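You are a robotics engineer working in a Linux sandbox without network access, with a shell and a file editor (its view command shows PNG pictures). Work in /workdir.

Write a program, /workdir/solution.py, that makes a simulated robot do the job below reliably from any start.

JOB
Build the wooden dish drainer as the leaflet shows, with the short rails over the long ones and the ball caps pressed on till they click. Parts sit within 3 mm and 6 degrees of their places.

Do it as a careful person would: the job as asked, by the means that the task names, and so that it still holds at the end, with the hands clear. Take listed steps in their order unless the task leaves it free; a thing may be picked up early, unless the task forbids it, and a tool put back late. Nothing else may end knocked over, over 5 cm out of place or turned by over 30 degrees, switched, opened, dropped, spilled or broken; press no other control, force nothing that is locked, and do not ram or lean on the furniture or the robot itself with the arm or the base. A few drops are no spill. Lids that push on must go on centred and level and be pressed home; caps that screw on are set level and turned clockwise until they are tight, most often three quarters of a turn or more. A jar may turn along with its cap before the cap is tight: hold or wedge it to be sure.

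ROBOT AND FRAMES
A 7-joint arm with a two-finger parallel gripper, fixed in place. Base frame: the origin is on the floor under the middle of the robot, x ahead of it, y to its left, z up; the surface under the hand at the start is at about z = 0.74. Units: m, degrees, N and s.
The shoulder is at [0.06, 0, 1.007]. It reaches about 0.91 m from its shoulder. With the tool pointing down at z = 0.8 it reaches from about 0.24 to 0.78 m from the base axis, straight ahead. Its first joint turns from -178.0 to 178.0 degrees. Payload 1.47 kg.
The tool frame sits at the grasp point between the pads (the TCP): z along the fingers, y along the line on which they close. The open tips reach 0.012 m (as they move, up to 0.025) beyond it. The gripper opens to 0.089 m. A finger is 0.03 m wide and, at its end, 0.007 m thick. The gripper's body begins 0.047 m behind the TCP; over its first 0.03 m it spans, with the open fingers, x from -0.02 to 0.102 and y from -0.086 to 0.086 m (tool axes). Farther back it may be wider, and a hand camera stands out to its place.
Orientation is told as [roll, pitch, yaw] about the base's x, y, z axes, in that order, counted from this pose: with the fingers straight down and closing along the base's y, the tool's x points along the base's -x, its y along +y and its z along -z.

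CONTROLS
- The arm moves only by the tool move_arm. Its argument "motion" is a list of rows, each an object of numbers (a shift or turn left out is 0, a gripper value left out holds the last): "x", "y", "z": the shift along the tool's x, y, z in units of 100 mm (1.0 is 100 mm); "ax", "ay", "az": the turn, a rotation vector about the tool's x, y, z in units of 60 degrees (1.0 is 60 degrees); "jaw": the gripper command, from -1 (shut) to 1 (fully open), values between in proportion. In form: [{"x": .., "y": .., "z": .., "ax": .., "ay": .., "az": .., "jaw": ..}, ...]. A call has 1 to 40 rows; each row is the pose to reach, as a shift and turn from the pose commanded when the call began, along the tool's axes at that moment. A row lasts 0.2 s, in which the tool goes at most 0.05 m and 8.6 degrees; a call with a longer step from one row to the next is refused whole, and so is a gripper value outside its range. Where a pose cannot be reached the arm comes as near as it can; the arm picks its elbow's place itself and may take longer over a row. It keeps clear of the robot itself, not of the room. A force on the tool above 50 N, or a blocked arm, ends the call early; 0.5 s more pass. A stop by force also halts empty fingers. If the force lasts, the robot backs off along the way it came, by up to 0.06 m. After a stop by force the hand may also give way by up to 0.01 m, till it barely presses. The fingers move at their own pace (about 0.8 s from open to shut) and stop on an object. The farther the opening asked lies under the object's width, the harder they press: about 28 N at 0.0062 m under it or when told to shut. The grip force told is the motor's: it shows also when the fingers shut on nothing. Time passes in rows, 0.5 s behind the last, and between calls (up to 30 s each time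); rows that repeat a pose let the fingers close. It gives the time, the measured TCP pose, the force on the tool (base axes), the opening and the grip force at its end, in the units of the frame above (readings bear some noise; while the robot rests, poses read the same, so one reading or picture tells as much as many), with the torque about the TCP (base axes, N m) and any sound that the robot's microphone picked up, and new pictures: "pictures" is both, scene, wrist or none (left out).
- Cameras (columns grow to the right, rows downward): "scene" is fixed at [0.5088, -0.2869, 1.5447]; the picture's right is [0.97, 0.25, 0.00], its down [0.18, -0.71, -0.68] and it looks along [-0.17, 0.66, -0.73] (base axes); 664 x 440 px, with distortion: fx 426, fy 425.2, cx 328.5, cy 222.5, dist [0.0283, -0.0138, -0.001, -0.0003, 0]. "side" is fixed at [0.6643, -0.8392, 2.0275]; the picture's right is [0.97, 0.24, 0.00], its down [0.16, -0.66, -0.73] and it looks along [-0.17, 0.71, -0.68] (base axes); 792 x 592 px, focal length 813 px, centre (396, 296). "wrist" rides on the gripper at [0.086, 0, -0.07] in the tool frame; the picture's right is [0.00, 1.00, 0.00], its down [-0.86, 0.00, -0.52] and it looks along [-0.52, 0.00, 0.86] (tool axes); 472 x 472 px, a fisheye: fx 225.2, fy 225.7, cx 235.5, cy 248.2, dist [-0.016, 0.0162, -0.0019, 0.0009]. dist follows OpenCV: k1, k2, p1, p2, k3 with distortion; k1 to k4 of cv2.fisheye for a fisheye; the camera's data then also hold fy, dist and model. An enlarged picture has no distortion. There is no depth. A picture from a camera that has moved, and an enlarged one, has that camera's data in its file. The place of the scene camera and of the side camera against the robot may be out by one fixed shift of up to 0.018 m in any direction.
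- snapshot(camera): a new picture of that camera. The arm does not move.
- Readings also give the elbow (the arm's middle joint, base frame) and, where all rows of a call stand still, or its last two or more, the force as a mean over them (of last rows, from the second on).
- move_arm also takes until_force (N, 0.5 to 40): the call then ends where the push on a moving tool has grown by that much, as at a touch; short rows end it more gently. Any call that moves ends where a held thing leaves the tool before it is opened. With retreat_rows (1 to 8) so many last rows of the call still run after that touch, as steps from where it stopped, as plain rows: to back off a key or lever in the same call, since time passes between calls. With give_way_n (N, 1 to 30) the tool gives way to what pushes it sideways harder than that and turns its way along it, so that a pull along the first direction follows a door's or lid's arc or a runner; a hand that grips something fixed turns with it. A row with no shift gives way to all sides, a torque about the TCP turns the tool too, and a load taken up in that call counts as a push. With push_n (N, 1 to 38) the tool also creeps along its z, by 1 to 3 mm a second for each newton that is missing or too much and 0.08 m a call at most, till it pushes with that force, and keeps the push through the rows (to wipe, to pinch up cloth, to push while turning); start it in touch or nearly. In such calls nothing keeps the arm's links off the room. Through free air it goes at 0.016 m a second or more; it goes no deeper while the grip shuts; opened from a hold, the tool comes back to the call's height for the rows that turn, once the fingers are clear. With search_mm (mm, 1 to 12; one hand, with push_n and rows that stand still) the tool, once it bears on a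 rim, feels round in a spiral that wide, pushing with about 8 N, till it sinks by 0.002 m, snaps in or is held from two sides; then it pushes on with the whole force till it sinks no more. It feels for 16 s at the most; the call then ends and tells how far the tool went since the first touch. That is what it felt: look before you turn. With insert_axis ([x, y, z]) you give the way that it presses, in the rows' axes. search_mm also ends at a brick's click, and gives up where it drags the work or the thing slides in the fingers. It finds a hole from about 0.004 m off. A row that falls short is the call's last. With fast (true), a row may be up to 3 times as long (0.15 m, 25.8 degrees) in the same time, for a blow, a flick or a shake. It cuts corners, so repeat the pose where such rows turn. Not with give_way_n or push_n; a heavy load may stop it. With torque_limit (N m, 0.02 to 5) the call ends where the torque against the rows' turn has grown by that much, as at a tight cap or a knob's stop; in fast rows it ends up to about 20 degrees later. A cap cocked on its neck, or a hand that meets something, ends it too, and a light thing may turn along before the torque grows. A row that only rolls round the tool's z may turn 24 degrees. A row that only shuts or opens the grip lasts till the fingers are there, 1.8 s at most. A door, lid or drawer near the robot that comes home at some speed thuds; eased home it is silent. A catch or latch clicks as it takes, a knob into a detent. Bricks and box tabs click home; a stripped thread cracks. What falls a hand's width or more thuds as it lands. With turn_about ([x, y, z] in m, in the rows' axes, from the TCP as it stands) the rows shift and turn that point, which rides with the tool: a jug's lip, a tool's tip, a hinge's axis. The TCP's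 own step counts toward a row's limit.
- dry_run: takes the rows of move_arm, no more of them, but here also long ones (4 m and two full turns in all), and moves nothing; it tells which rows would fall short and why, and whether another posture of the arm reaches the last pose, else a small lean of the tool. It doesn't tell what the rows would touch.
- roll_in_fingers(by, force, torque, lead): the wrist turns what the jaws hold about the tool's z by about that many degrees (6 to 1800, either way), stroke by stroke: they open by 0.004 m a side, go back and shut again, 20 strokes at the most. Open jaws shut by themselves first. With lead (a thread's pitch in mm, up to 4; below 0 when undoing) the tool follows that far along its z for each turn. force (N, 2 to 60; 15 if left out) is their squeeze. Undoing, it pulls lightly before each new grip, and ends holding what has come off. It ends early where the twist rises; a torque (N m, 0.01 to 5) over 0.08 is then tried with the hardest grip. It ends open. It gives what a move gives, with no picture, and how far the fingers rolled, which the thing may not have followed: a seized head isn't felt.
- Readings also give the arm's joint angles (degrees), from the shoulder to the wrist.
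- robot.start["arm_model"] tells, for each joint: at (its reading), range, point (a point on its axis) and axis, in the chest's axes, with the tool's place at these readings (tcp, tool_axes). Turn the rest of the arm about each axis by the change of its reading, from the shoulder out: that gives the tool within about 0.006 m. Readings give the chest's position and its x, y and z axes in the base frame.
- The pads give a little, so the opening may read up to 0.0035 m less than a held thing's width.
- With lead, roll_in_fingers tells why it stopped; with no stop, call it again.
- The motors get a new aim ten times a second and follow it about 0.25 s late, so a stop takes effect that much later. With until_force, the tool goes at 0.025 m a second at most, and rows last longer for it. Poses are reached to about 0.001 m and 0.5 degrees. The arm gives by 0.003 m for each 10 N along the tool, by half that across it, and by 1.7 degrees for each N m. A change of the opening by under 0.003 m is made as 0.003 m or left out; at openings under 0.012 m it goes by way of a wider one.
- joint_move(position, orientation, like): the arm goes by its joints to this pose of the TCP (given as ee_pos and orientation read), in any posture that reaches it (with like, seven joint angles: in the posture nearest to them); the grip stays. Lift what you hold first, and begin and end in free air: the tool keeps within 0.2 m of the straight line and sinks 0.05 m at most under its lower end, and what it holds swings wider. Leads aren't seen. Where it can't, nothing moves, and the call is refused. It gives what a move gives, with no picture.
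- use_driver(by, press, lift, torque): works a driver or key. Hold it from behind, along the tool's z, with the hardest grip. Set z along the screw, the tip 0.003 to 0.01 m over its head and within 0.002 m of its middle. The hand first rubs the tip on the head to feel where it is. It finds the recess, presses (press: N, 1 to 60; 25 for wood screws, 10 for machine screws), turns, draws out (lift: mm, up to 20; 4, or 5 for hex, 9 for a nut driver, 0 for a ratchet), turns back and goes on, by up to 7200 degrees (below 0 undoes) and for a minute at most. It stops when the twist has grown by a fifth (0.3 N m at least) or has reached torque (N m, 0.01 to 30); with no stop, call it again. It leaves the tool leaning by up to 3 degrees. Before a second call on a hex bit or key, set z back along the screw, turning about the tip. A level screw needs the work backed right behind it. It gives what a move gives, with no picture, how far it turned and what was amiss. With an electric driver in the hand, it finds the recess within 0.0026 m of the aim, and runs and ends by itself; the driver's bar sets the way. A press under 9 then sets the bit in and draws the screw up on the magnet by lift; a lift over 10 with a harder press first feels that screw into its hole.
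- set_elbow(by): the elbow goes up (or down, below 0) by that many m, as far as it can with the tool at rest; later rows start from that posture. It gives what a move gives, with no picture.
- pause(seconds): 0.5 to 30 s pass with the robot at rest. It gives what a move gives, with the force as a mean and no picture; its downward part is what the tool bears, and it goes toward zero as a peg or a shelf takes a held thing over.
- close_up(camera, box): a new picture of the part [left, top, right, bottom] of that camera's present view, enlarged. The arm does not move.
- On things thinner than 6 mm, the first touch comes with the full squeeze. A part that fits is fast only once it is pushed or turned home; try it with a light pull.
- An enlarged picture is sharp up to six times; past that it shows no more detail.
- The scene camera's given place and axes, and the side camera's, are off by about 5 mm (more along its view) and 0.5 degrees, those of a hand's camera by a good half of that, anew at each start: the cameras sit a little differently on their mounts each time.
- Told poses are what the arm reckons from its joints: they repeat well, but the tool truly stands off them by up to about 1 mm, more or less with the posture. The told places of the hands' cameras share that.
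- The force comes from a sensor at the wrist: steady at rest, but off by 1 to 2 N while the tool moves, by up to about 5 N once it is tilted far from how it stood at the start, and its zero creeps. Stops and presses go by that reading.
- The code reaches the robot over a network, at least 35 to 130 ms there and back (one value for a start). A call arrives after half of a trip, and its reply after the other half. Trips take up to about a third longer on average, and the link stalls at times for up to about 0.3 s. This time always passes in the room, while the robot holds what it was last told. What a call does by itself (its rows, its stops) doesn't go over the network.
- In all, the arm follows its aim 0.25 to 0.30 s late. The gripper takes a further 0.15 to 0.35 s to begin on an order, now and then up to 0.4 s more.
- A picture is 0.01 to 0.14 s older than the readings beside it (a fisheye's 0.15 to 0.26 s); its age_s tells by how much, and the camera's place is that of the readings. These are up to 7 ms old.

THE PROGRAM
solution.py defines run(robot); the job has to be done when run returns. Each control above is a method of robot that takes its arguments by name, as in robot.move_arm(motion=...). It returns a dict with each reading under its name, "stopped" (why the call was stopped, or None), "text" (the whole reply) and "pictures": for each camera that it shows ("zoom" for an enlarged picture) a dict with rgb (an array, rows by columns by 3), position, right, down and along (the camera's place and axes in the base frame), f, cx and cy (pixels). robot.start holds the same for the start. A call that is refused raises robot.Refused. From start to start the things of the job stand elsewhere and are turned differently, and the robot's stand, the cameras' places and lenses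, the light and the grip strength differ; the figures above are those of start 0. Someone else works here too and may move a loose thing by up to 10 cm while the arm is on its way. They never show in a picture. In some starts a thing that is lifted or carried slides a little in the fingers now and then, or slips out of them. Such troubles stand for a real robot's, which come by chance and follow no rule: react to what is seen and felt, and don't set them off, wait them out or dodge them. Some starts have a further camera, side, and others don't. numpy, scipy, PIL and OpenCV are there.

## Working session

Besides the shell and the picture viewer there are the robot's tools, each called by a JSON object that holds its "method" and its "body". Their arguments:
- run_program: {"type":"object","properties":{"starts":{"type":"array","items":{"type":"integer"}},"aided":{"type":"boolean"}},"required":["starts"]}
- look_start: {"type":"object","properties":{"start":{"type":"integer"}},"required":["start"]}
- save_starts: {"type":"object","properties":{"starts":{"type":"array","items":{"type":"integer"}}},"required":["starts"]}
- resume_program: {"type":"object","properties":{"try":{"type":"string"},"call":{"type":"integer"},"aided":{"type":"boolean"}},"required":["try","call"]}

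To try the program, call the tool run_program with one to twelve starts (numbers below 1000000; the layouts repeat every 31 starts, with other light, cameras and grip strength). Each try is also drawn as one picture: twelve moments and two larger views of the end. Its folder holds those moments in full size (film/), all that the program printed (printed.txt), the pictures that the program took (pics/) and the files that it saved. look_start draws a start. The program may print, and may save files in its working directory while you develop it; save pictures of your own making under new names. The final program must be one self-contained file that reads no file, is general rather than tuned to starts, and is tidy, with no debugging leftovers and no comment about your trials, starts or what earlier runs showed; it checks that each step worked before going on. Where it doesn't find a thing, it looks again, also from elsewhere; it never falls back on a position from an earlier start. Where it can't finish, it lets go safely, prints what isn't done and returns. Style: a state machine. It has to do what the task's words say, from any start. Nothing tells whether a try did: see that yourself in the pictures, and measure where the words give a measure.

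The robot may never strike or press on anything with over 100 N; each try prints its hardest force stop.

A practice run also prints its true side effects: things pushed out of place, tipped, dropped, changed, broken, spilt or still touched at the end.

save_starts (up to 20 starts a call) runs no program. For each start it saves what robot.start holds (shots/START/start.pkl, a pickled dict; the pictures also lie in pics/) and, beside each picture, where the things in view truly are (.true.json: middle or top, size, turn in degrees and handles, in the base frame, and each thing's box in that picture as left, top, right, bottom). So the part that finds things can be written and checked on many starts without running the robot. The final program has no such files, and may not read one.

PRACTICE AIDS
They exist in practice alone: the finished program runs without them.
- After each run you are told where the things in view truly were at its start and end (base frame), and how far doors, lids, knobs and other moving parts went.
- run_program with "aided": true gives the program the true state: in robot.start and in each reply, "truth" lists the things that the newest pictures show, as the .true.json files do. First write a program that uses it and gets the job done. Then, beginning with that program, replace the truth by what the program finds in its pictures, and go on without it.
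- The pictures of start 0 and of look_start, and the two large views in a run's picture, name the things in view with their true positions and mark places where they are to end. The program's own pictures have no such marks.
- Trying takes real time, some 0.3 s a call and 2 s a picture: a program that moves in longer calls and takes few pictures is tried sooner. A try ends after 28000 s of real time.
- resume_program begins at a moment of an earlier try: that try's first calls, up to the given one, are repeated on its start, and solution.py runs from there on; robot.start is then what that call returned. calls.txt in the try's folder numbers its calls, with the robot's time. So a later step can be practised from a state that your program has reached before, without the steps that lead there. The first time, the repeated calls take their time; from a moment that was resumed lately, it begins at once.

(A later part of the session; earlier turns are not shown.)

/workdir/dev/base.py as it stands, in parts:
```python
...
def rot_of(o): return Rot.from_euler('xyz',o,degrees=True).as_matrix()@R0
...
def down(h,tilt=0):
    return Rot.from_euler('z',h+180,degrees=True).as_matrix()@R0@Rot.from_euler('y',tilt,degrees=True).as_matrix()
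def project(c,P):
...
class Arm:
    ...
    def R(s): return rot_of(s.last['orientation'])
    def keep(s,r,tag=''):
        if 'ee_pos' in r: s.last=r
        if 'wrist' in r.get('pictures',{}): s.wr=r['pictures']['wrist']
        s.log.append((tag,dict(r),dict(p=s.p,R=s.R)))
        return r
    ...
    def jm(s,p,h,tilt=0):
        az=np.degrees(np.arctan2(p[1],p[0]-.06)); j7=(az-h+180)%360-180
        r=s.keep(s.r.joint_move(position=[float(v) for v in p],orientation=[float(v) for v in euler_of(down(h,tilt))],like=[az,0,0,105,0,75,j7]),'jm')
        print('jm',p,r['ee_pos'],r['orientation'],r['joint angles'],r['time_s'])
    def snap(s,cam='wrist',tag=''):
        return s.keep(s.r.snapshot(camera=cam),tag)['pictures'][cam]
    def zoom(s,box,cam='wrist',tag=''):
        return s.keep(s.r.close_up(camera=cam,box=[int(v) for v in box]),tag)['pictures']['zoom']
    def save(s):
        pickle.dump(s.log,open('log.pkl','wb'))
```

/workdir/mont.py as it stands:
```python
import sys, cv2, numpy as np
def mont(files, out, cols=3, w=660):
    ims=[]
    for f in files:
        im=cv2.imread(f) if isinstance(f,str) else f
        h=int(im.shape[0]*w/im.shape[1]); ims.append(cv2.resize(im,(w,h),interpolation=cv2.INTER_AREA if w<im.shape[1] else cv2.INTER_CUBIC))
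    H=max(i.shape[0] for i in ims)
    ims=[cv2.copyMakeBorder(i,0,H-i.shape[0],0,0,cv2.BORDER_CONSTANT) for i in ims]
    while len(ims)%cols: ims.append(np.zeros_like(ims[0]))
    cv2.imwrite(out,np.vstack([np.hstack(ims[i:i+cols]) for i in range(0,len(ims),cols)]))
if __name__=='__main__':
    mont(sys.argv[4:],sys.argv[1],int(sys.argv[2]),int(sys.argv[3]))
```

View /workdir/v/m1.png

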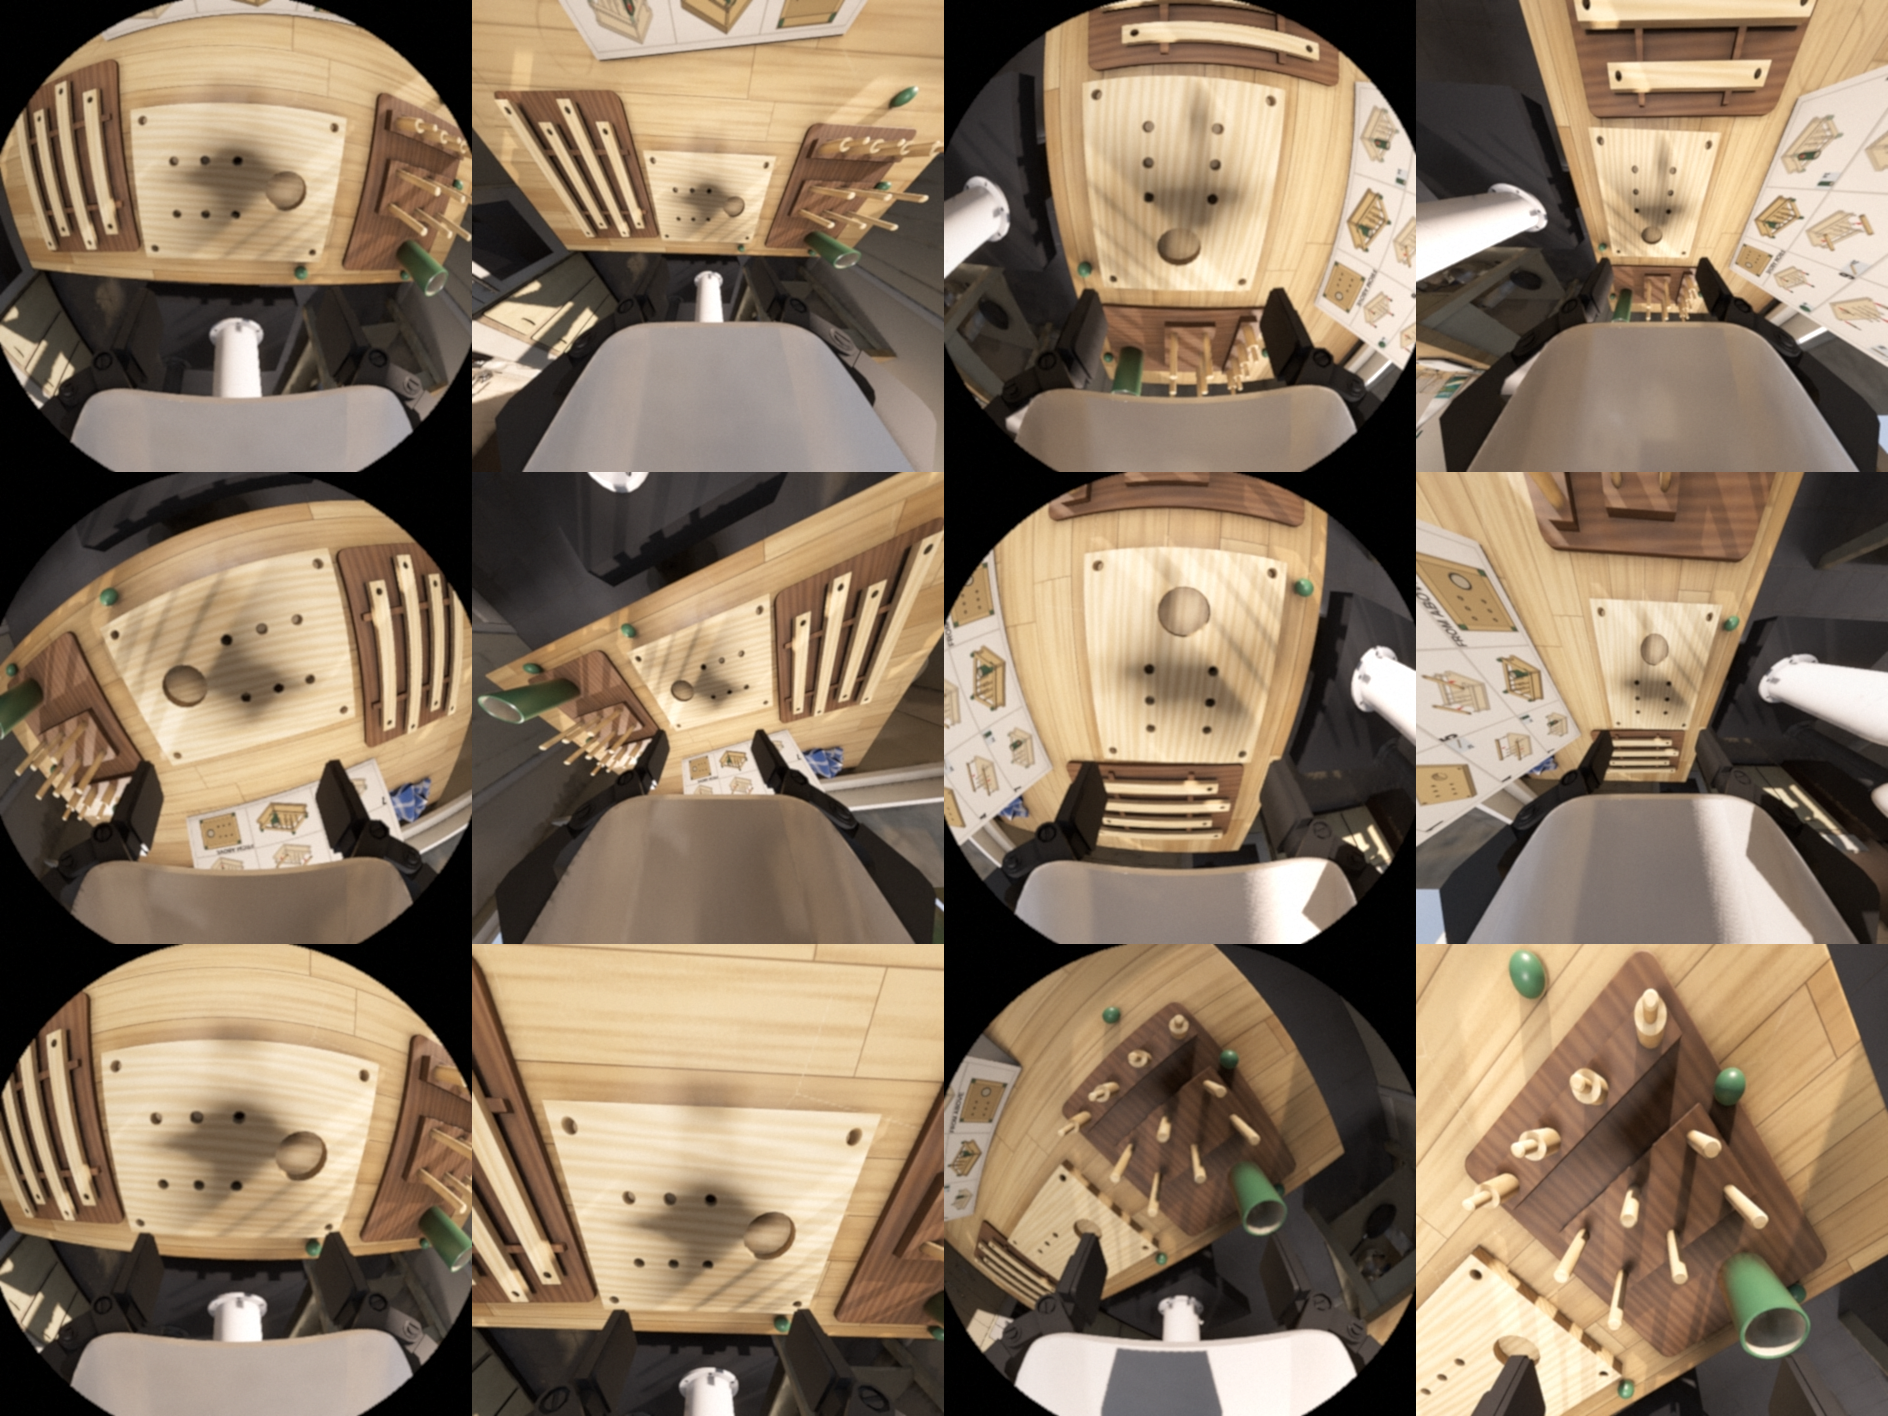

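```bash
cd /workdir && python3 - <<'E'
s=open('dev/base.py').read()
s=s.replace("""    def save(s):""","""    def cam(s):
        c=dict(s.r.start['pictures']['wrist']); st=s.r.start
        D=s.R@rot_of(st['orientation']).T
        c['position']=s.p+D@(c['position']-st['ee_pos'])
        for k in ('right','down','along'): c[k]=D@c[k]
        return c
    def at(s,P,half,cam='wrist',tag=''):
        c=s.cam() if cam=='wrist' else s.r.start['pictures'][cam]
        H,W=c['rgb'].shape[:2]
        u=project(c,P)[0]; k=c['f']*half/np.linalg.norm(P-c['position']); kx=k*W/H
        box=[max(0,u[0]-kx),max(0,u[1]-k),min(W,u[0]+kx),min(H,u[1]+k)]
        if box[2]-box[0]<8 or box[3]-box[1]<8: return None
        return s.zoom(box,cam,tag)
    def save(s):""")
open('dev/base.py','w').write(s)
E
cat > dev/e1.py <<'E'
def run(robot):
    a=Arm(robot)
    try: go(a,robot)
    finally: a.save()
def go(a,robot):
    T={}
    for t in robot.start['truth']: T.setdefault(t['name'],[]).append(t)
    b=np.array(T['drilled drainer board'][0]['centre']); b[2]=.764
    az=np.degrees(np.arctan2(b[1],b[0]-.06))
    for h,z in [(0,.98),(90,.92),(160,.92),(-90,.92),(0,.88)]:
        a.jm([b[0],b[1],z],az+h)
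        a.keep(robot.pause(seconds=.5))
        a.snap(tag='board')
        for d in [(0,0.04,0),(0,-.07,0),(.1,.13,0),(-.1,.13,0),(.1,-.13,0),(-.1,-.13,0)]:
            a.at(b+d,.06 if d[0]==0 else .035,tag='boardz')
    a.go([b[0],b[1],.95],down(0))
    r=np.array(T['long rail'][1]['centre'])
    a.jm([r[0],r[1],.95],90)
    a.snap(tag='rail')
    for d in (-.12,.12):
        a.at(r+[d,0,0],.06,tag='railz')
    a.jm([.55,-.228,.95],-90)
    a.go([.55,-.228,.92],down(-90),jaw=0)
    p=np.array([.55,-.228,.82])
    a.snap(tag='post'); a.at(p,.04,tag='postz')
    a.go([.55,-.228,.815],jaw=0,until_force=10)
    a.go(a.p,jaw=-1); print(a.last['text'])
    a.at(p,.05,tag='postz')
    a.go([.55,-.228,.93])
    a.snap(tag='post');a.at(a.p+[0,0,-.02],.06,tag='postz')
    a.go([.45,.0,.93],down(-70))
    a.at(a.p+[0,0,-.02],.06,'scene',tag='postz')
    a.at(a.p+[0,0,.05],.15,'scene',tag='postz')
    a.at(a.p+[0,0,.05],.15,'side',tag='postz')
    a.go([.3,.2,1.2],down(-55,-50))
    a.at(a.p+[0,0,0],.08,'scene',tag='postz')
    a.at(a.p+[0,0,.0],.2,'scene',tag='postz')
    a.go([.3,.2,1.2],down(35,0))
    a.at(a.p+[0,0,0],.08,'scene',tag='postz')
    a.at(a.p+[0,0,.05],.2,'scene',tag='postz')
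    a.at(a.p+[0,0,.05],.2,'side',tag='postz')
    a.go([.55,-.228,.93],down(-90))
    a.go([.55,-.228,.85])
    a.go([.55,-.228,.81],until_force=5); print(a.last['text'])
    a.go(a.p,jaw=0)
    a.go([.55,-.228,.95])
E
cat dev/base.py dev/e1.py > solution.py
```

```text
(no output)
```

{"method": "run_program", "body": {"starts": [1], "aided": true}}

```text
start 1: the program ran to its end; ended at 59 s after 76 calls; force stops 0; side effects: none; picture: runs/005_start1/film.png
truly, at the start (base frame, m): drilled drainer board middle [0.413, 0.015, 0.752], turned -90.0 degrees; plate peg middle [0.41, -0.245, 0.807], turned -90.0 degrees; plate peg middle [0.41, -0.315, 0.807], turned -90.0 degrees; plate peg middle [0.41, -0.385, 0.807], turned -90.0 degrees; plate peg middle [0.47, -0.245, 0.807], turned -90.0 degrees; plate peg middle [0.47, -0.315, 0.807], turned -90.0 degrees; plate peg middle [0.47, -0.385, 0.807], turned -90.0 degrees; corner post middle [0.55, -0.228, 0.8], turned -90.0 degrees; corner post middle [0.55, -0.286, 0.8], turned -90.0 degrees; corner post middle [0.55, -0.344, 0.8], turned -90.0 degrees; corner post middle [0.55, -0.402, 0.8], turned -90.0 degrees; long rail middle [0.448, 0.392, 0.767], turned 3.0 degrees; short rail middle [0.451, 0.336, 0.767], turned 3.0 degrees; long rail middle [0.454, 0.28, 0.767], turned 3.0 degrees; short rail middle [0.456, 0.224, 0.767], turned 3.0 degrees; cutlery pot middle [0.315, -0.346, 0.807], turned -175.0 degrees
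truly, at the end (base frame, m): drilled drainer board middle [0.413, 0.015, 0.752], turned -90.0 degrees; plate peg middle [0.41, -0.245, 0.807], turned -90.0 degrees; plate peg middle [0.41, -0.315, 0.807], turned -90.0 degrees; plate peg middle [0.41, -0.385, 0.807], turned -90.0 degrees; plate peg middle [0.47, -0.245, 0.807], turned -90.0 degrees; plate peg middle [0.47, -0.315, 0.807], turned -90.0 degrees; plate peg middle [0.47, -0.385, 0.807], turned -90.0 degrees; corner post middle [0.55, -0.228, 0.8], turned -90.0 degrees; corner post middle [0.55, -0.286, 0.8], turned -90.0 degrees; corner post middle [0.55, -0.344, 0.8], turned -90.0 degrees; corner post middle [0.55, -0.402, 0.8], turned -90.0 degrees; long rail middle [0.448, 0.392, 0.767], turned 3.0 degrees; short rail middle [0.451, 0.336, 0.767], turned 3.0 degrees; long rail middle [0.454, 0.28, 0.767], turned 3.0 degrees; short rail middle [0.456, 0.224, 0.767], turned 3.0 degrees; cutlery pot middle [0.315, -0.346, 0.807], turned -175.0 degrees
2, -0.2281, 0.815]
orientation: [0.0, 0.1, 90.0]
wrist_force: [0.1, 0.2, -0.2]
mean force: [0.12, -0.09, -0.17]
wrist_torque: [-0.03, 0.02, -0.01]
finger_gap: 0.0201
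finger_force: 27.8
joint angles: [-22.9, 24.5, -2.2, 111.0, 1.2, 44.4, 64.2]
elbow: [0.2148, -0.068, 1.2519]
joints allow a turn about the tool's z of: [150.0, -280.0]
chest position: [-0.0001, -0.0001, 1.007]
chest axes: [[1.0, 0.0, 0.0], [0.0, 1.0, 0.0], [0.0, 0.0, 1.0]]
go [ 0.55  -0.228  0.93 ] -> [0.5502, -0.2279, 0.9307] [0.0, 0.1, 90.0] [0.2, 0.0, 0.1] 0.0201 None [-22.2, 15.2, -3.1, 103.9, 0.9, 60.9, 64.5] 39.0
go [0.45 0.   0.93] -> [0.4494, 0.0002, 0.9286] [0.1, 0.0, 110.3] [0.2, -0.2, -0.1] 0.0201 None [-8.7, -12.8, 8.4, 136.9, 2.2, 55.9, 67.9] 41.5
go [0.3 0.2 1.2] -> [0.3005, 0.1999, 1.2008] [-0.3, -49.9, 125.0] [0.6, -0.2, 0.0] 0.0201 None [-0.3, -22.1, 3.0, 111.2, 46.5, 114.7, 68.4] 44.9
go [0.3 0.2 1.2] -> [0.3003, 0.2012, 1.2] [0.0, -0.2, -144.9] [-0.1, -0.1, -0.5] 0.0201 None [18.4, -26.5, 13.9, 102.2, 6.3, 103.7, -2.7] 48.3
go [ 0.55  -0.228  0.93 ] -> [0.5504, -0.229, 0.9303] [0.0, 0.2, 90.0] [0.2, -0.3, 0.1] 0.0201 None [-16.5, 15.5, -9.4, 103.8, 2.7, 60.9, 63.1] 52.9
go [ 0.55  -0.228  0.85 ] -> [0.5483, -0.2278, 0.8489] [0.2, 0.0, 89.9] [0.0, -0.3, -0.2] 0.0201 None [-16.6, 21.2, -9.1, 109.9, 4.2, 49.4, 62.2] 54.1
go [ 0.55  -0.228  0.81 ] -> [0.5506, -0.2278, 0.8148] [0.2, 0.0, 90.0] [0.0, 0.0, 0.3] 0.0201 stopped in row 2: the force on the tool changed by as much as was asked; the commanded pose now lies on the row's line, as far along as the tool got [-16.7, 24.9, -8.8, 110.7, 5.1, 44.9, 61.7] 56.4
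time_s: 56.4
ee_pos: [0.5506, -0.2278, 0.8148]
orientation: [0.2, 0.0, 90.0]
wrist_force: [0.0, 0.0, 0.3]
wrist_torque: [0.02, 0.03, 0.0]
finger_gap: 0.0201
finger_force: 27.4
joint angles: [-16.7, 24.9, -8.8, 110.7, 5.1, 44.9, 61.7]
elbow: [0.2207, -0.0569, 1.2512]
joints allow a turn about the tool's z of: [150.0, -280.0]
chest position: [-0.0001, -0.0001, 1.007]
chest axes: [[1.0, 0.0, 0.0], [0.0, 1.0, 0.0], [0.0, 0.0, 1.0]]
stopped in row 2: the force on the tool changed by as much as was asked; the commanded pose now lies on the row's line, as far along as the tool got
go [ 0.5506 -0.2278  0.8148] -> [0.5506, -0.2279, 0.8148] [0.2, 0.0, 90.0] [0.4, -0.2, -0.2] 0.0445 None [-16.7, 24.9, -8.8, 110.7, 5.1, 44.9, 61.7] 57.8
go [ 0.55  -0.228  0.95 ] -> [0.549, -0.2274, 0.9489] [0.3, 0.0, 90.0] [0.1, -0.1, -1.0] 0.0445 None [-15.6, 14.4, -10.3, 102.0, 2.7, 64.0, 63.2] 59.3
```

```bash
cd /workdir/runs/005_start1; ls; grep -E '^(go|jm)' printed.txt | cut -c1-170 | head -12; cd pics; python3 ../../../mont.py ../../../v/m1.png 4 495 $(ls *.png | tail -n 15); python3 ../../../mont.py ../../../v/m2.png 6 330 $(ls *zoom.png | head -n 30 | tail -n 18)
```

```text
calls.txt
film
film.png
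log.pkl
pics
printed.txt
solution.py
jm [np.float64(0.413), np.float64(0.015), 0.98] [0.413, 0.0151, 0.9796] [0.2, -0.1, -177.7] [2.6, -23.0, 0.0, 137.3, -0.2, 65.8, 0.3] 3.8
jm [np.float64(0.413), np.float64(0.015), 0.92] [0.4133, 0.0156, 0.9197] [0.0, 0.0, -87.5] [16.7, -19.8, -13.6, 144.4, -5.6, 55.0, -85.4] 7.7
jm [np.float64(0.413), np.float64(0.015), 0.92] [0.4135, 0.0152, 0.9198] [0.1, 0.0, -17.4] [34.9, -22.4, -30.9, 144.2, -13.6, 56.1, -149.0] 11.1
jm [np.float64(0.413), np.float64(0.015), 0.92] [0.4132, 0.0151, 0.9202] [-0.1, 0.1, 92.5] [-15.1, -20.3, 16.8, 144.5, 7.0, 55.0, 84.3] 17.9
jm [np.float64(0.413), np.float64(0.015), 0.88] [0.4131, 0.0151, 0.8794] [-0.1, -0.2, -177.4] [0.9, -15.0, 1.5, 148.0, 0.6, 47.2, -0.7] 21.8
go [0.413 0.015 0.95 ] -> [0.4116, 0.0148, 0.9504] [-0.1, 0.4, 179.9] [-0.1, 0.0, 0.0] 0.0889 None [0.5, -22.2, 1.7, 141.7, 0.8, 60.1, 1.8] 24.4
jm [np.float64(0.454), np.float64(0.28), 0.95] [0.4541, 0.2804, 0.9498] [0.2, 0.0, -90.0] [28.1, 3.5, 7.5, 115.8, -0.7, 60.6, -54.0] 26.5
jm [0.55, -0.228, 0.95] [0.5496, -0.228, 0.9499] [-0.1, -0.2, 89.9] [-23.5, 14.1, -1.7, 102.1, 0.7, 63.8, 64.7] 29.8
go [ 0.55  -0.228  0.92 ] -> [0.55, -0.2283, 0.9199] [0.0, 0.1, 90.0] [0.1, -0.2, 0.1] 0.0441 None [-23.3, 15.8, -1.8, 104.9, 0.5, 59.3, 64.7] 31.1
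go [ 0.55  -0.228  0.815] -> [0.5497, -0.2276, 0.8153] [0.0, 0.1, 90.0] [-0.1, 0.0, -0.3] 0.0441 None [-22.9, 24.4, -2.2, 111.2, 1.2, 44.4, 64.3] 36.0
go [ 0.5497 -0.2276  0.8153] -> [0.5502, -0.2281, 0.815] [0.0, 0.1, 90.0] [0.1, 0.2, -0.2] 0.0201 None [-22.9, 24.5, -2.2, 111.0, 1.2, 44.4, 64.2] 37.4
go [ 0.55  -0.228  0.93 ] -> [0.5502, -0.2279, 0.9307] [0.0, 0.1, 90.0] [0.2, 0.0, 0.1] 0.0201 None [-22.2, 15.2, -3.1, 103.9, 0.9, 60.9, 64.5] 39.0
```

View /workdir/v/m1.png

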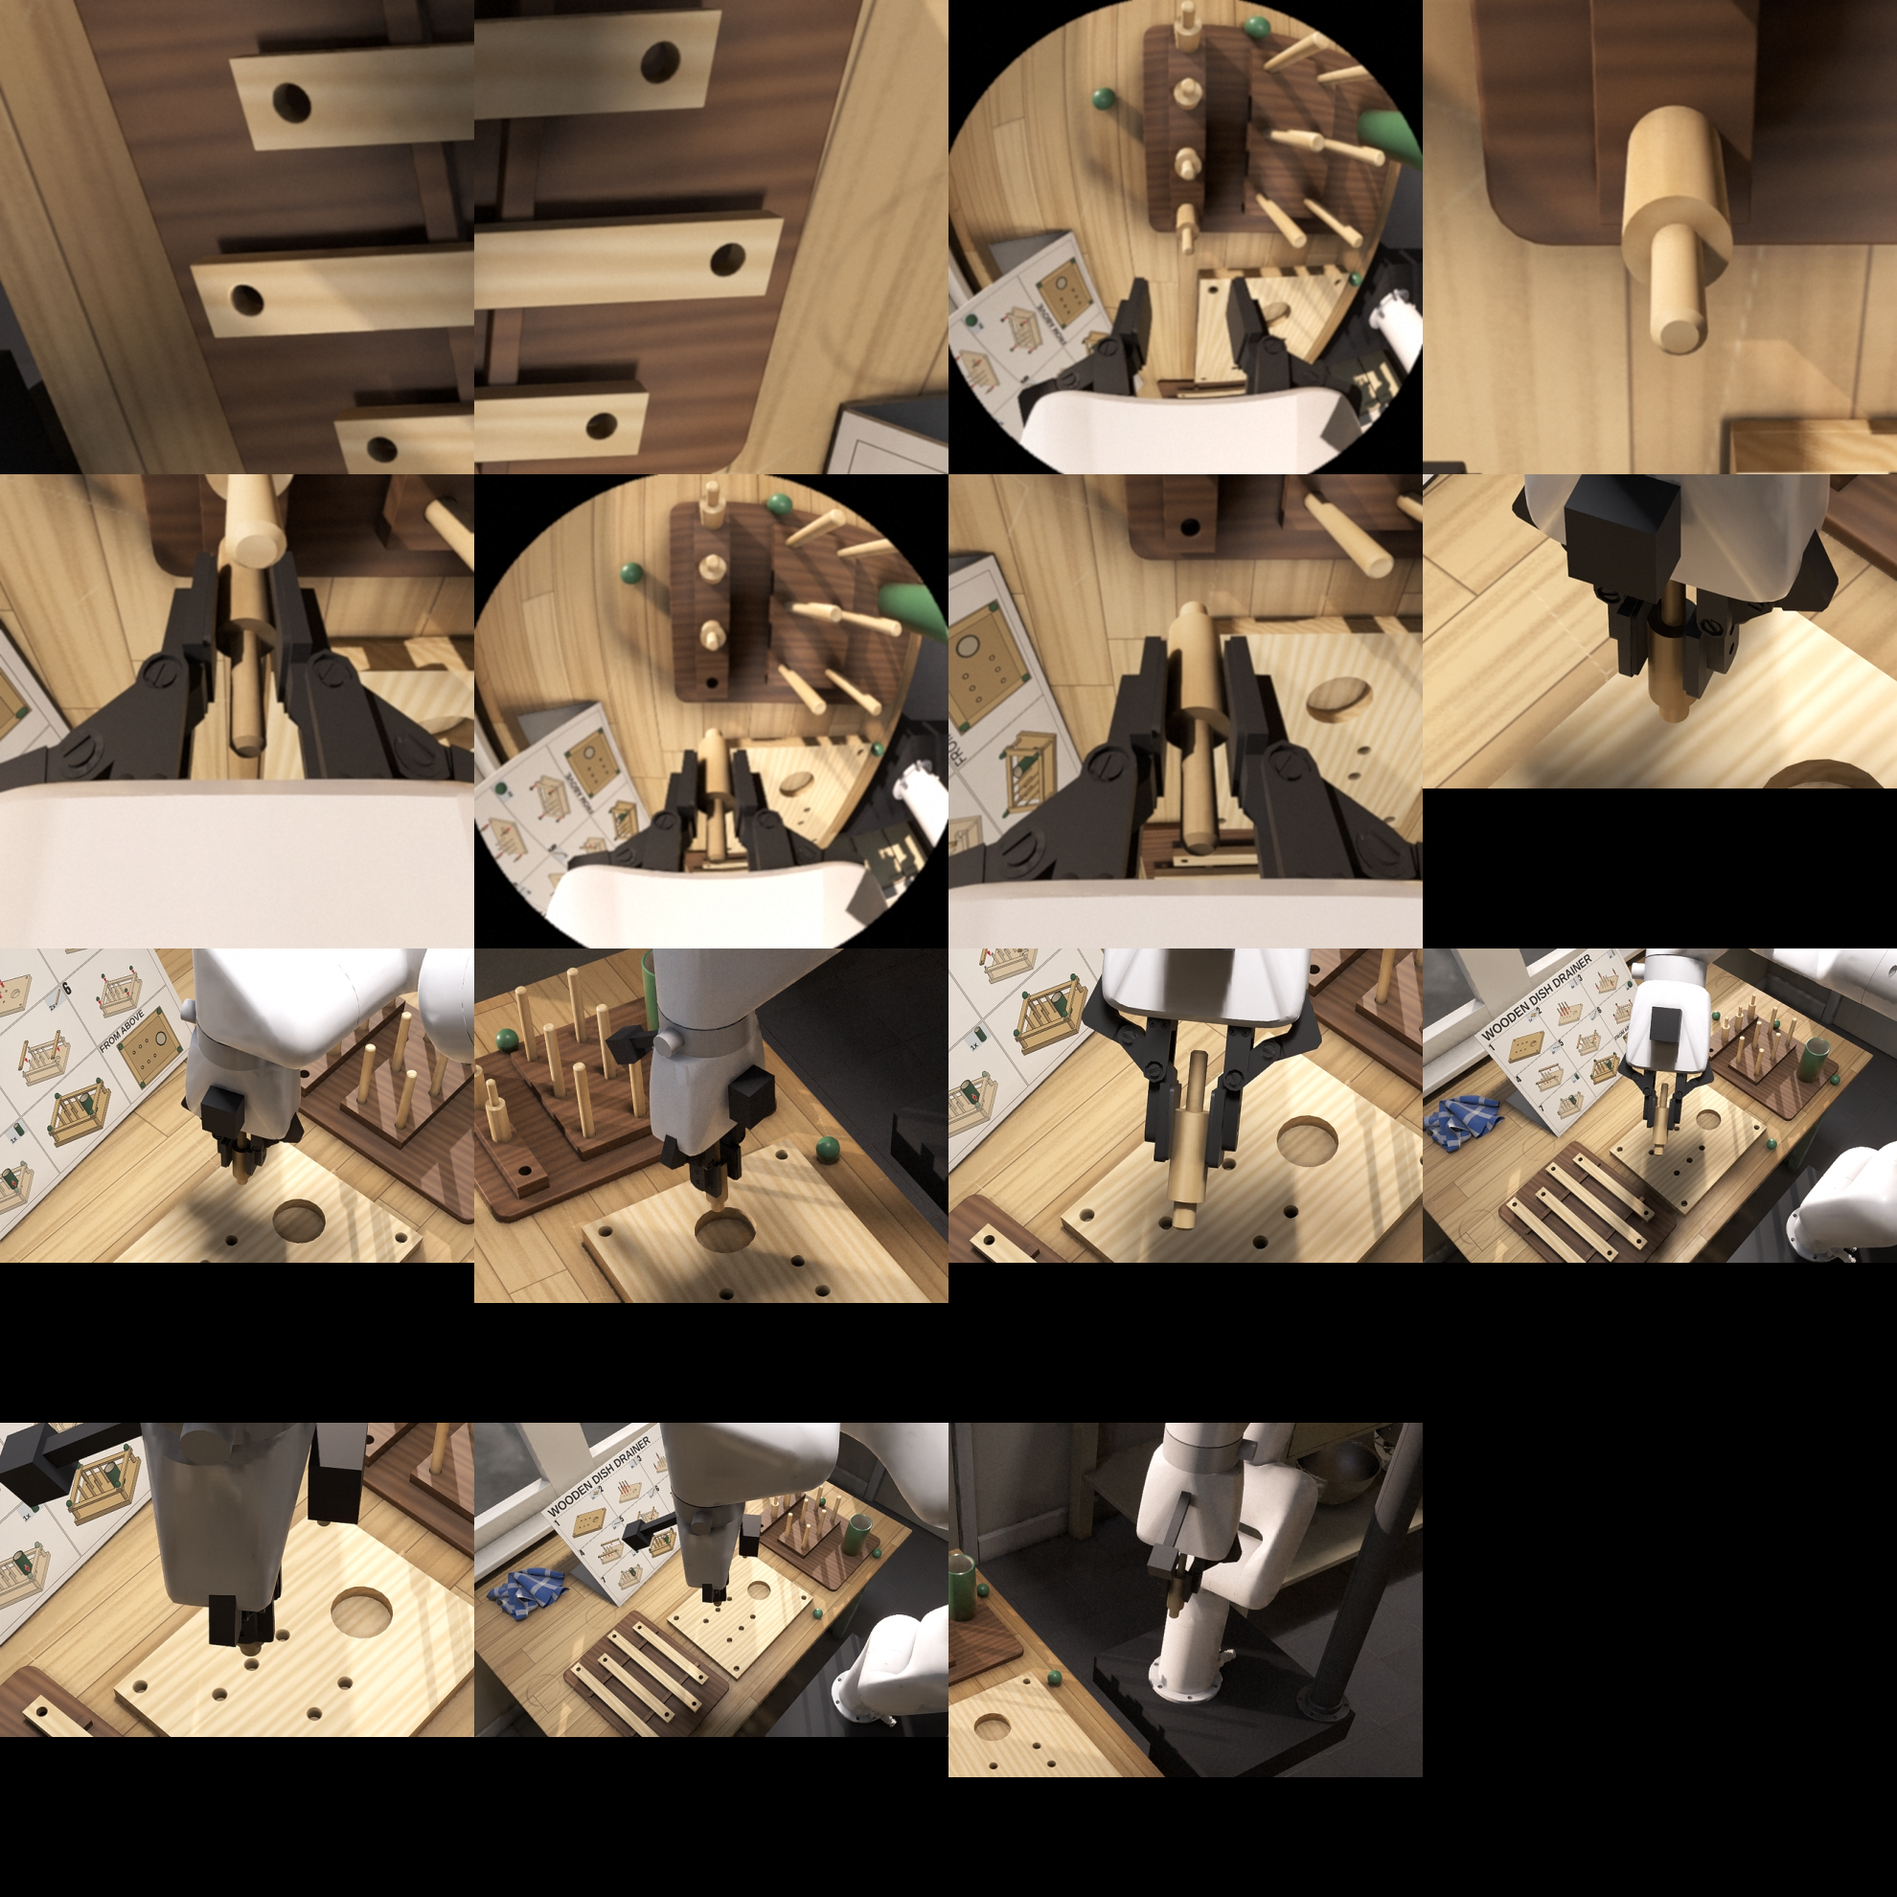

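View /workdir/v/m2.png

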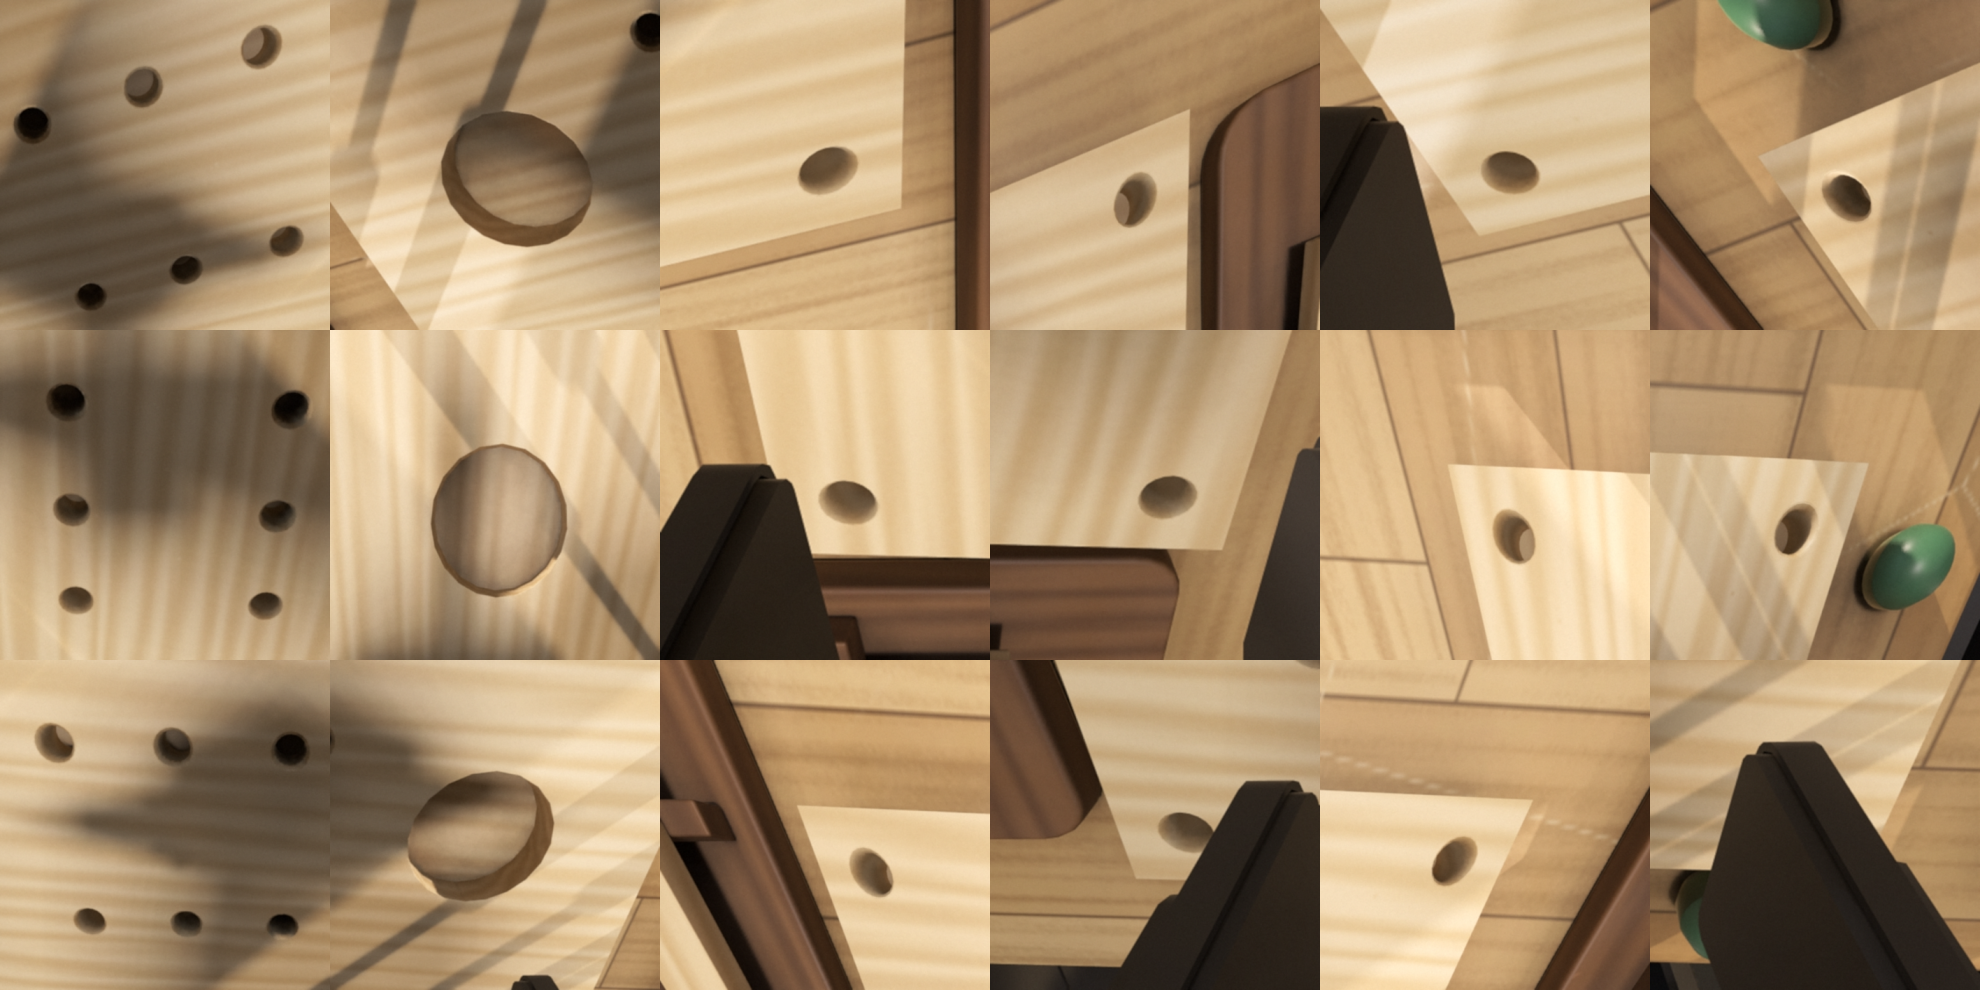

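```bash
cd /workdir; df -h . | tail -1; cat > dev/meas1.py <<'E'
import sys; sys.path.insert(0,'dev')
from base import *
from scipy.optimize import least_squares
from scipy import ndimage as ni
L=pickle.load(open('runs/005_start1/log.pkl','rb'))
def samp(c,P):
    sh=P.shape[:-1]; uv=project(c,P.reshape(-1,3)).astype(np.float32)
    g=np.log(c['rgb'].astype(np.float32)[...,1:].mean(2)+8)
    v=ni.map_coordinates(g,[uv[:,1],uv[:,0]],order=1,cval=np.nan)
    return v.reshape(sh)
def circ(c,p,r,w):
    a=np.linspace(0,2*np.pi,60,endpoint=False); e=np.stack([np.cos(a),np.sin(a),0*a],1)
    best=None
    g=np.arange(-.006,.0061,.0005); D=np.array([(x,y,0) for x in g for y in g])
    s=np.clip(samp(c,p+D[:,None]+e*(r+.0007))-samp(c,p+D[:,None]+e*(r-.0007)),-.2,.2).mean(1)
    if np.isnan(s).all(): return None
    p=p+D[np.nanargmax(s)]
    for it in range(3):
        rr=r+np.arange(-w,w,.00005)
        v=samp(c,p+e[:,None]*rr[None,:,None])
        if np.isnan(v).any(): return None
        d=ni.gaussian_filter1d(np.exp(v),4,axis=1,order=1); k=d.argmax(1)
        f=least_squares(lambda x:e[:,:2]@x[:2]+x[2]-(rr[k]-r)*1000,[0,0,0],loss='cauchy',f_scale=.1)
        p=p+[f.x[0]/1000,f.x[1]/1000,0]; r+=f.x[2]/1000
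    return p,r,np.median(abs(f.fun))
b=np.array([.413,.015,.764]); Rb=Rot.from_euler('z',-90,degrees=True).as_matrix()
H=[(x,y,0) for x in(-.13,.13) for y in (-.1,.1)]+[(x,y,0) for x in(-.08,-.04,0) for y in (-.035,.035)]+[(.07,0,0)]
H=np.array(H); obs=[]
for tag,r,st in L:
    if tag=='boardz':
        c=r['pictures']['zoom']
        for i,h in enumerate(H):
            o=circ(c,b+Rb@h,.0075 if i<10 else .031,.0012)
            if o and o[2]<.12:
                obs.append((c,i,project(c,o[0])[0],o[1],st))
                print(np.round(st['p'][2],2),i,np.round(Rb.T@(o[0]-b)*1000,2),round(o[1]*1000,2),round(o[2],3),c['f'])
def corr(c,x):
    A=np.array([c['right'],c['down'],c['along']]).T; A2=A@Rot.from_rotvec(x[3:6]/200).as_matrix()
    d=dict(c); d['position']=c['position']+A@x[:3]/1000; d['right'],d['down'],d['along']=A2.T; return d
def res(x):
    P=b+(H+np.c_[x[6:].reshape(-1,2)/1000,np.zeros(11)])@Rb.T
    return np.concatenate([(project(corr(c,x),P[i])[0]-u)/c['f']*200 for c,i,u,r,st in obs])
f=least_squares(res,np.zeros(28),loss='soft_l1',f_scale=.2)
print(np.round(f.x[:6],2),np.std(f.fun)); print(np.round(H[:,:2]*1000+f.x[6:].reshape(-1,2),2))
print(np.round(f.fun.reshape(-1,2).T,2))
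E
python3 dev/meas1.py
```

```text
/dev/vda        252G  1.5G   80G   2% /
0.98 4 [-85.23 -43.15   0.  ] 7.19 0.055 1031.2
0.98 5 [-85.85  36.66   0.  ] 7.24 0.041 1031.2
0.98 6 [-41.34 -42.72   0.  ] 7.22 0.076 1031.2
0.98 7 [-42.04  37.12   0.  ] 7.2 0.055 1031.2
0.98 8 [  3.01 -42.22   0.  ] 6.78 0.098 1031.2
0.98 10 [73.82 -1.7   0.  ] 30.35 0.095 1037.7
0.98 1 [-130.18   97.98    0.  ] 7.22 0.047 1110.9
0.98 0 [-128.58 -105.39    0.  ] 7.2 0.046 1760.8
0.98 3 [132.45 100.32   0.  ] 7.24 0.049 1169.7
0.92 4 [-85.29 -38.26   0.  ] 7.21 0.037 746.4
0.92 5 [-86.    41.21   0.  ] 7.21 0.048 746.4
0.92 6 [-41.54 -37.88   0.  ] 7.21 0.049 746.4
0.92 7 [-42.28  41.66   0.  ] 7.2 0.044 746.4
0.92 10 [73.48  2.95  0.  ] 30.34 0.076 1033.8
0.92 1 [-130.23  102.32    0.  ] 7.17 0.048 716.9
0.92 0 [-128.43 -100.26    0.  ] 7.19 0.044 672.8
0.92 3 [132.35 104.96   0.  ] 7.25 0.049 1760.8
0.92 2 [134.29 -98.06   0.  ] 7.18 0.091 1760.8
0.92 4 [-87.85 -37.94   0.  ] 6.76 0.118 813.9
0.92 6 [-44.9  -37.75   0.  ] 7.22 0.051 813.9
0.92 8 [ -0.72 -37.     0.  ] 6.81 0.117 813.9
0.92 9 [-1.8  42.52  0.  ] 6.98 0.076 813.9
0.92 10 [70.21  3.06  0.  ] 30.35 0.059 875.7
0.92 1 [-133.75  102.67    0.  ] 7.19 0.047 1516.2
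0.92 0 [-131.74 -100.26    0.  ] 7.19 0.047 679.5
0.92 3 [129.22 105.56   0.  ] 7.25 0.049 1760.8
0.92 2 [130.94 -97.71   0.  ] 7.05 0.094 966.6
0.92 6 [-45.65 -42.66   0.  ] 7.14 0.074 966.6
0.92 7 [-46.4   37.05   0.  ] 7.15 0.052 966.6
0.92 10 [69.67 -1.78  0.  ] 30.3 0.051 644.2
0.92 1 [-134.71   98.      0.  ] 7.23 0.047 1760.8
0.92 0 [-132.54 -105.23    0.  ] 7.22 0.049 1760.8
0.92 3 [128.42 100.18   0.  ] 7.25 0.05 682.3
0.88 4 [-84.83 -42.25   0.  ] 7.12 0.066 705.2
0.88 5 [-85.43  37.28   0.  ] 7.21 0.051 705.2
0.88 6 [-41.15 -41.85   0.  ] 7.08 0.1 705.2
0.88 10 [73.73 -0.85  0.  ] 30.18 0.1 693.3
0.88 1 [-129.7    98.46    0.  ] 7.15 0.048 596.8
0.88 0 [-128.   -104.43    0.  ] 7.24 0.049 1385.4
0.88 3 [132.29 100.76   0.  ] 7.16 0.052 626.0
[ 12.52  -0.04  -2.05   0.51 -17.34  29.02] 0.10282161853351393
[[-146.89  -79.99]
 [-114.34  121.76]
 [ 114.26 -121.98]
 [ 146.65   79.65]
 [ -93.35  -25.54]
 [ -80.68   53.46]
 [ -50.03  -32.65]
 [ -37.29   46.46]
 [  -6.01  -39.49]
 [   6.34   39.59]
 [  71.04  -11.6 ]]
[[ 0.08  0.02 -0.03 -0.04 -0.03  0.   -0.   -0.    0.06  0.12  0.03 -0.02
   0.01 -0.02  0.06 -0.07  0.04 -0.    0.6   0.02 -0.04  0.    0.1  -0.
  -0.09 -0.01  0.06 -0.05 -0.01 -0.07 -0.05 -0.01  0.    0.06 -0.04 -0.
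  -0.06  0.03 -0.11 -0.15]
 [-0.08 -0.01 -0.01  0.03 -0.1   0.02 -0.02  0.08 -0.04  0.13  0.02 -0.06
  -0.06  0.07 -0.06 -0.04  0.1   0.17 -0.29  0.01 -0.05 -0.    0.07  0.07
   0.12 -0.03 -0.04 -0.18 -0.18 -0.05 -0.14 -0.02 -0.05 -0.    0.04  0.06
   0.15  0.1   0.14 -0.01]]
```

```bash
cd /workdir
cat > dev/meas2.py <<'E'
import sys; sys.path.insert(0,'dev')
from base import *
from scipy.optimize import least_squares
s=pickle.load(open('shots/0/start.pkl','rb'))['pictures']
def tri(a,b):
    f=least_squares(lambda p:np.r_[project(s['side'],p)[0]-a,project(s['scene'],p)[0]-b],[.5,.5,.8]); return f.x
P=np.array([tri(a,b) for a,b in zip([(470,122),(592,210),(521,328),(415,229)],[(407,56),(530,133),(456,238),(359,153)])])
print(P.round(3),np.linalg.norm(P-np.roll(P,1,0),axis=1))
L=pickle.load(open('runs/005_start1/log.pkl','rb'))
Z=[(r['pictures']['zoom'],st) for tag,r,st in L if tag=='postz']
ims=[]
for k,plane in ((6,'yz'),(7,'yz'),(9,'xz'),(8,'xz')):
    c,st=Z[k]
    u,v=np.meshgrid(np.arange(-.12,.12,.0004),np.arange(-.2,.08,.0004))
    T=np.stack([0*u,u,v] if plane=='yz' else [u,0*u,v],-1)
    uv=project(c,st['p']+T.reshape(-1,3)@st['R'].T).reshape(*u.shape,2).astype(np.float32)
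    im=cv2.remap((255*(c['rgb'][...,::-1]/255.)**.6).astype(np.uint8),uv[...,0],uv[...,1],cv2.INTER_LINEAR)
    for g in range(-120,120,20): cv2.line(im,(int((g+120)*2.5),0),(int((g+120)*2.5),700),(0,0,255) if g==0 else (255,128,0),1); cv2.putText(im,str(g),(int((g+120)*2.5),12),0,.4,(0,255,255))
    for g in range(-200,80,20): cv2.line(im,(0,int((g+200)*2.5)),(600,int((g+200)*2.5)),(0,0,255) if g==0 else (255,128,0),1); cv2.putText(im,str(g),(0,int((g+200)*2.5)),0,.4,(0,255,255))
    ims.append(im); print(st['R'].T@(c['position']-st['p']))
cv2.imwrite('v/m1.png',np.hstack(ims[:3]))
E
python3 dev/meas2.py
```

```text
[[0.433 0.878 0.995]
 [0.741 0.588 0.994]
 [0.635 0.418 0.791]
 [0.354 0.64  0.83 ]] [0.30021706 0.42345048 0.28494068 0.36005246]
[-0.54197824  0.06558044 -0.06078174]
[-0.54197824  0.06558044 -0.06078174]
[-0.06753836 -0.30180699 -0.45406701]
[-0.06753836 -0.30180699 -0.45406701]
```

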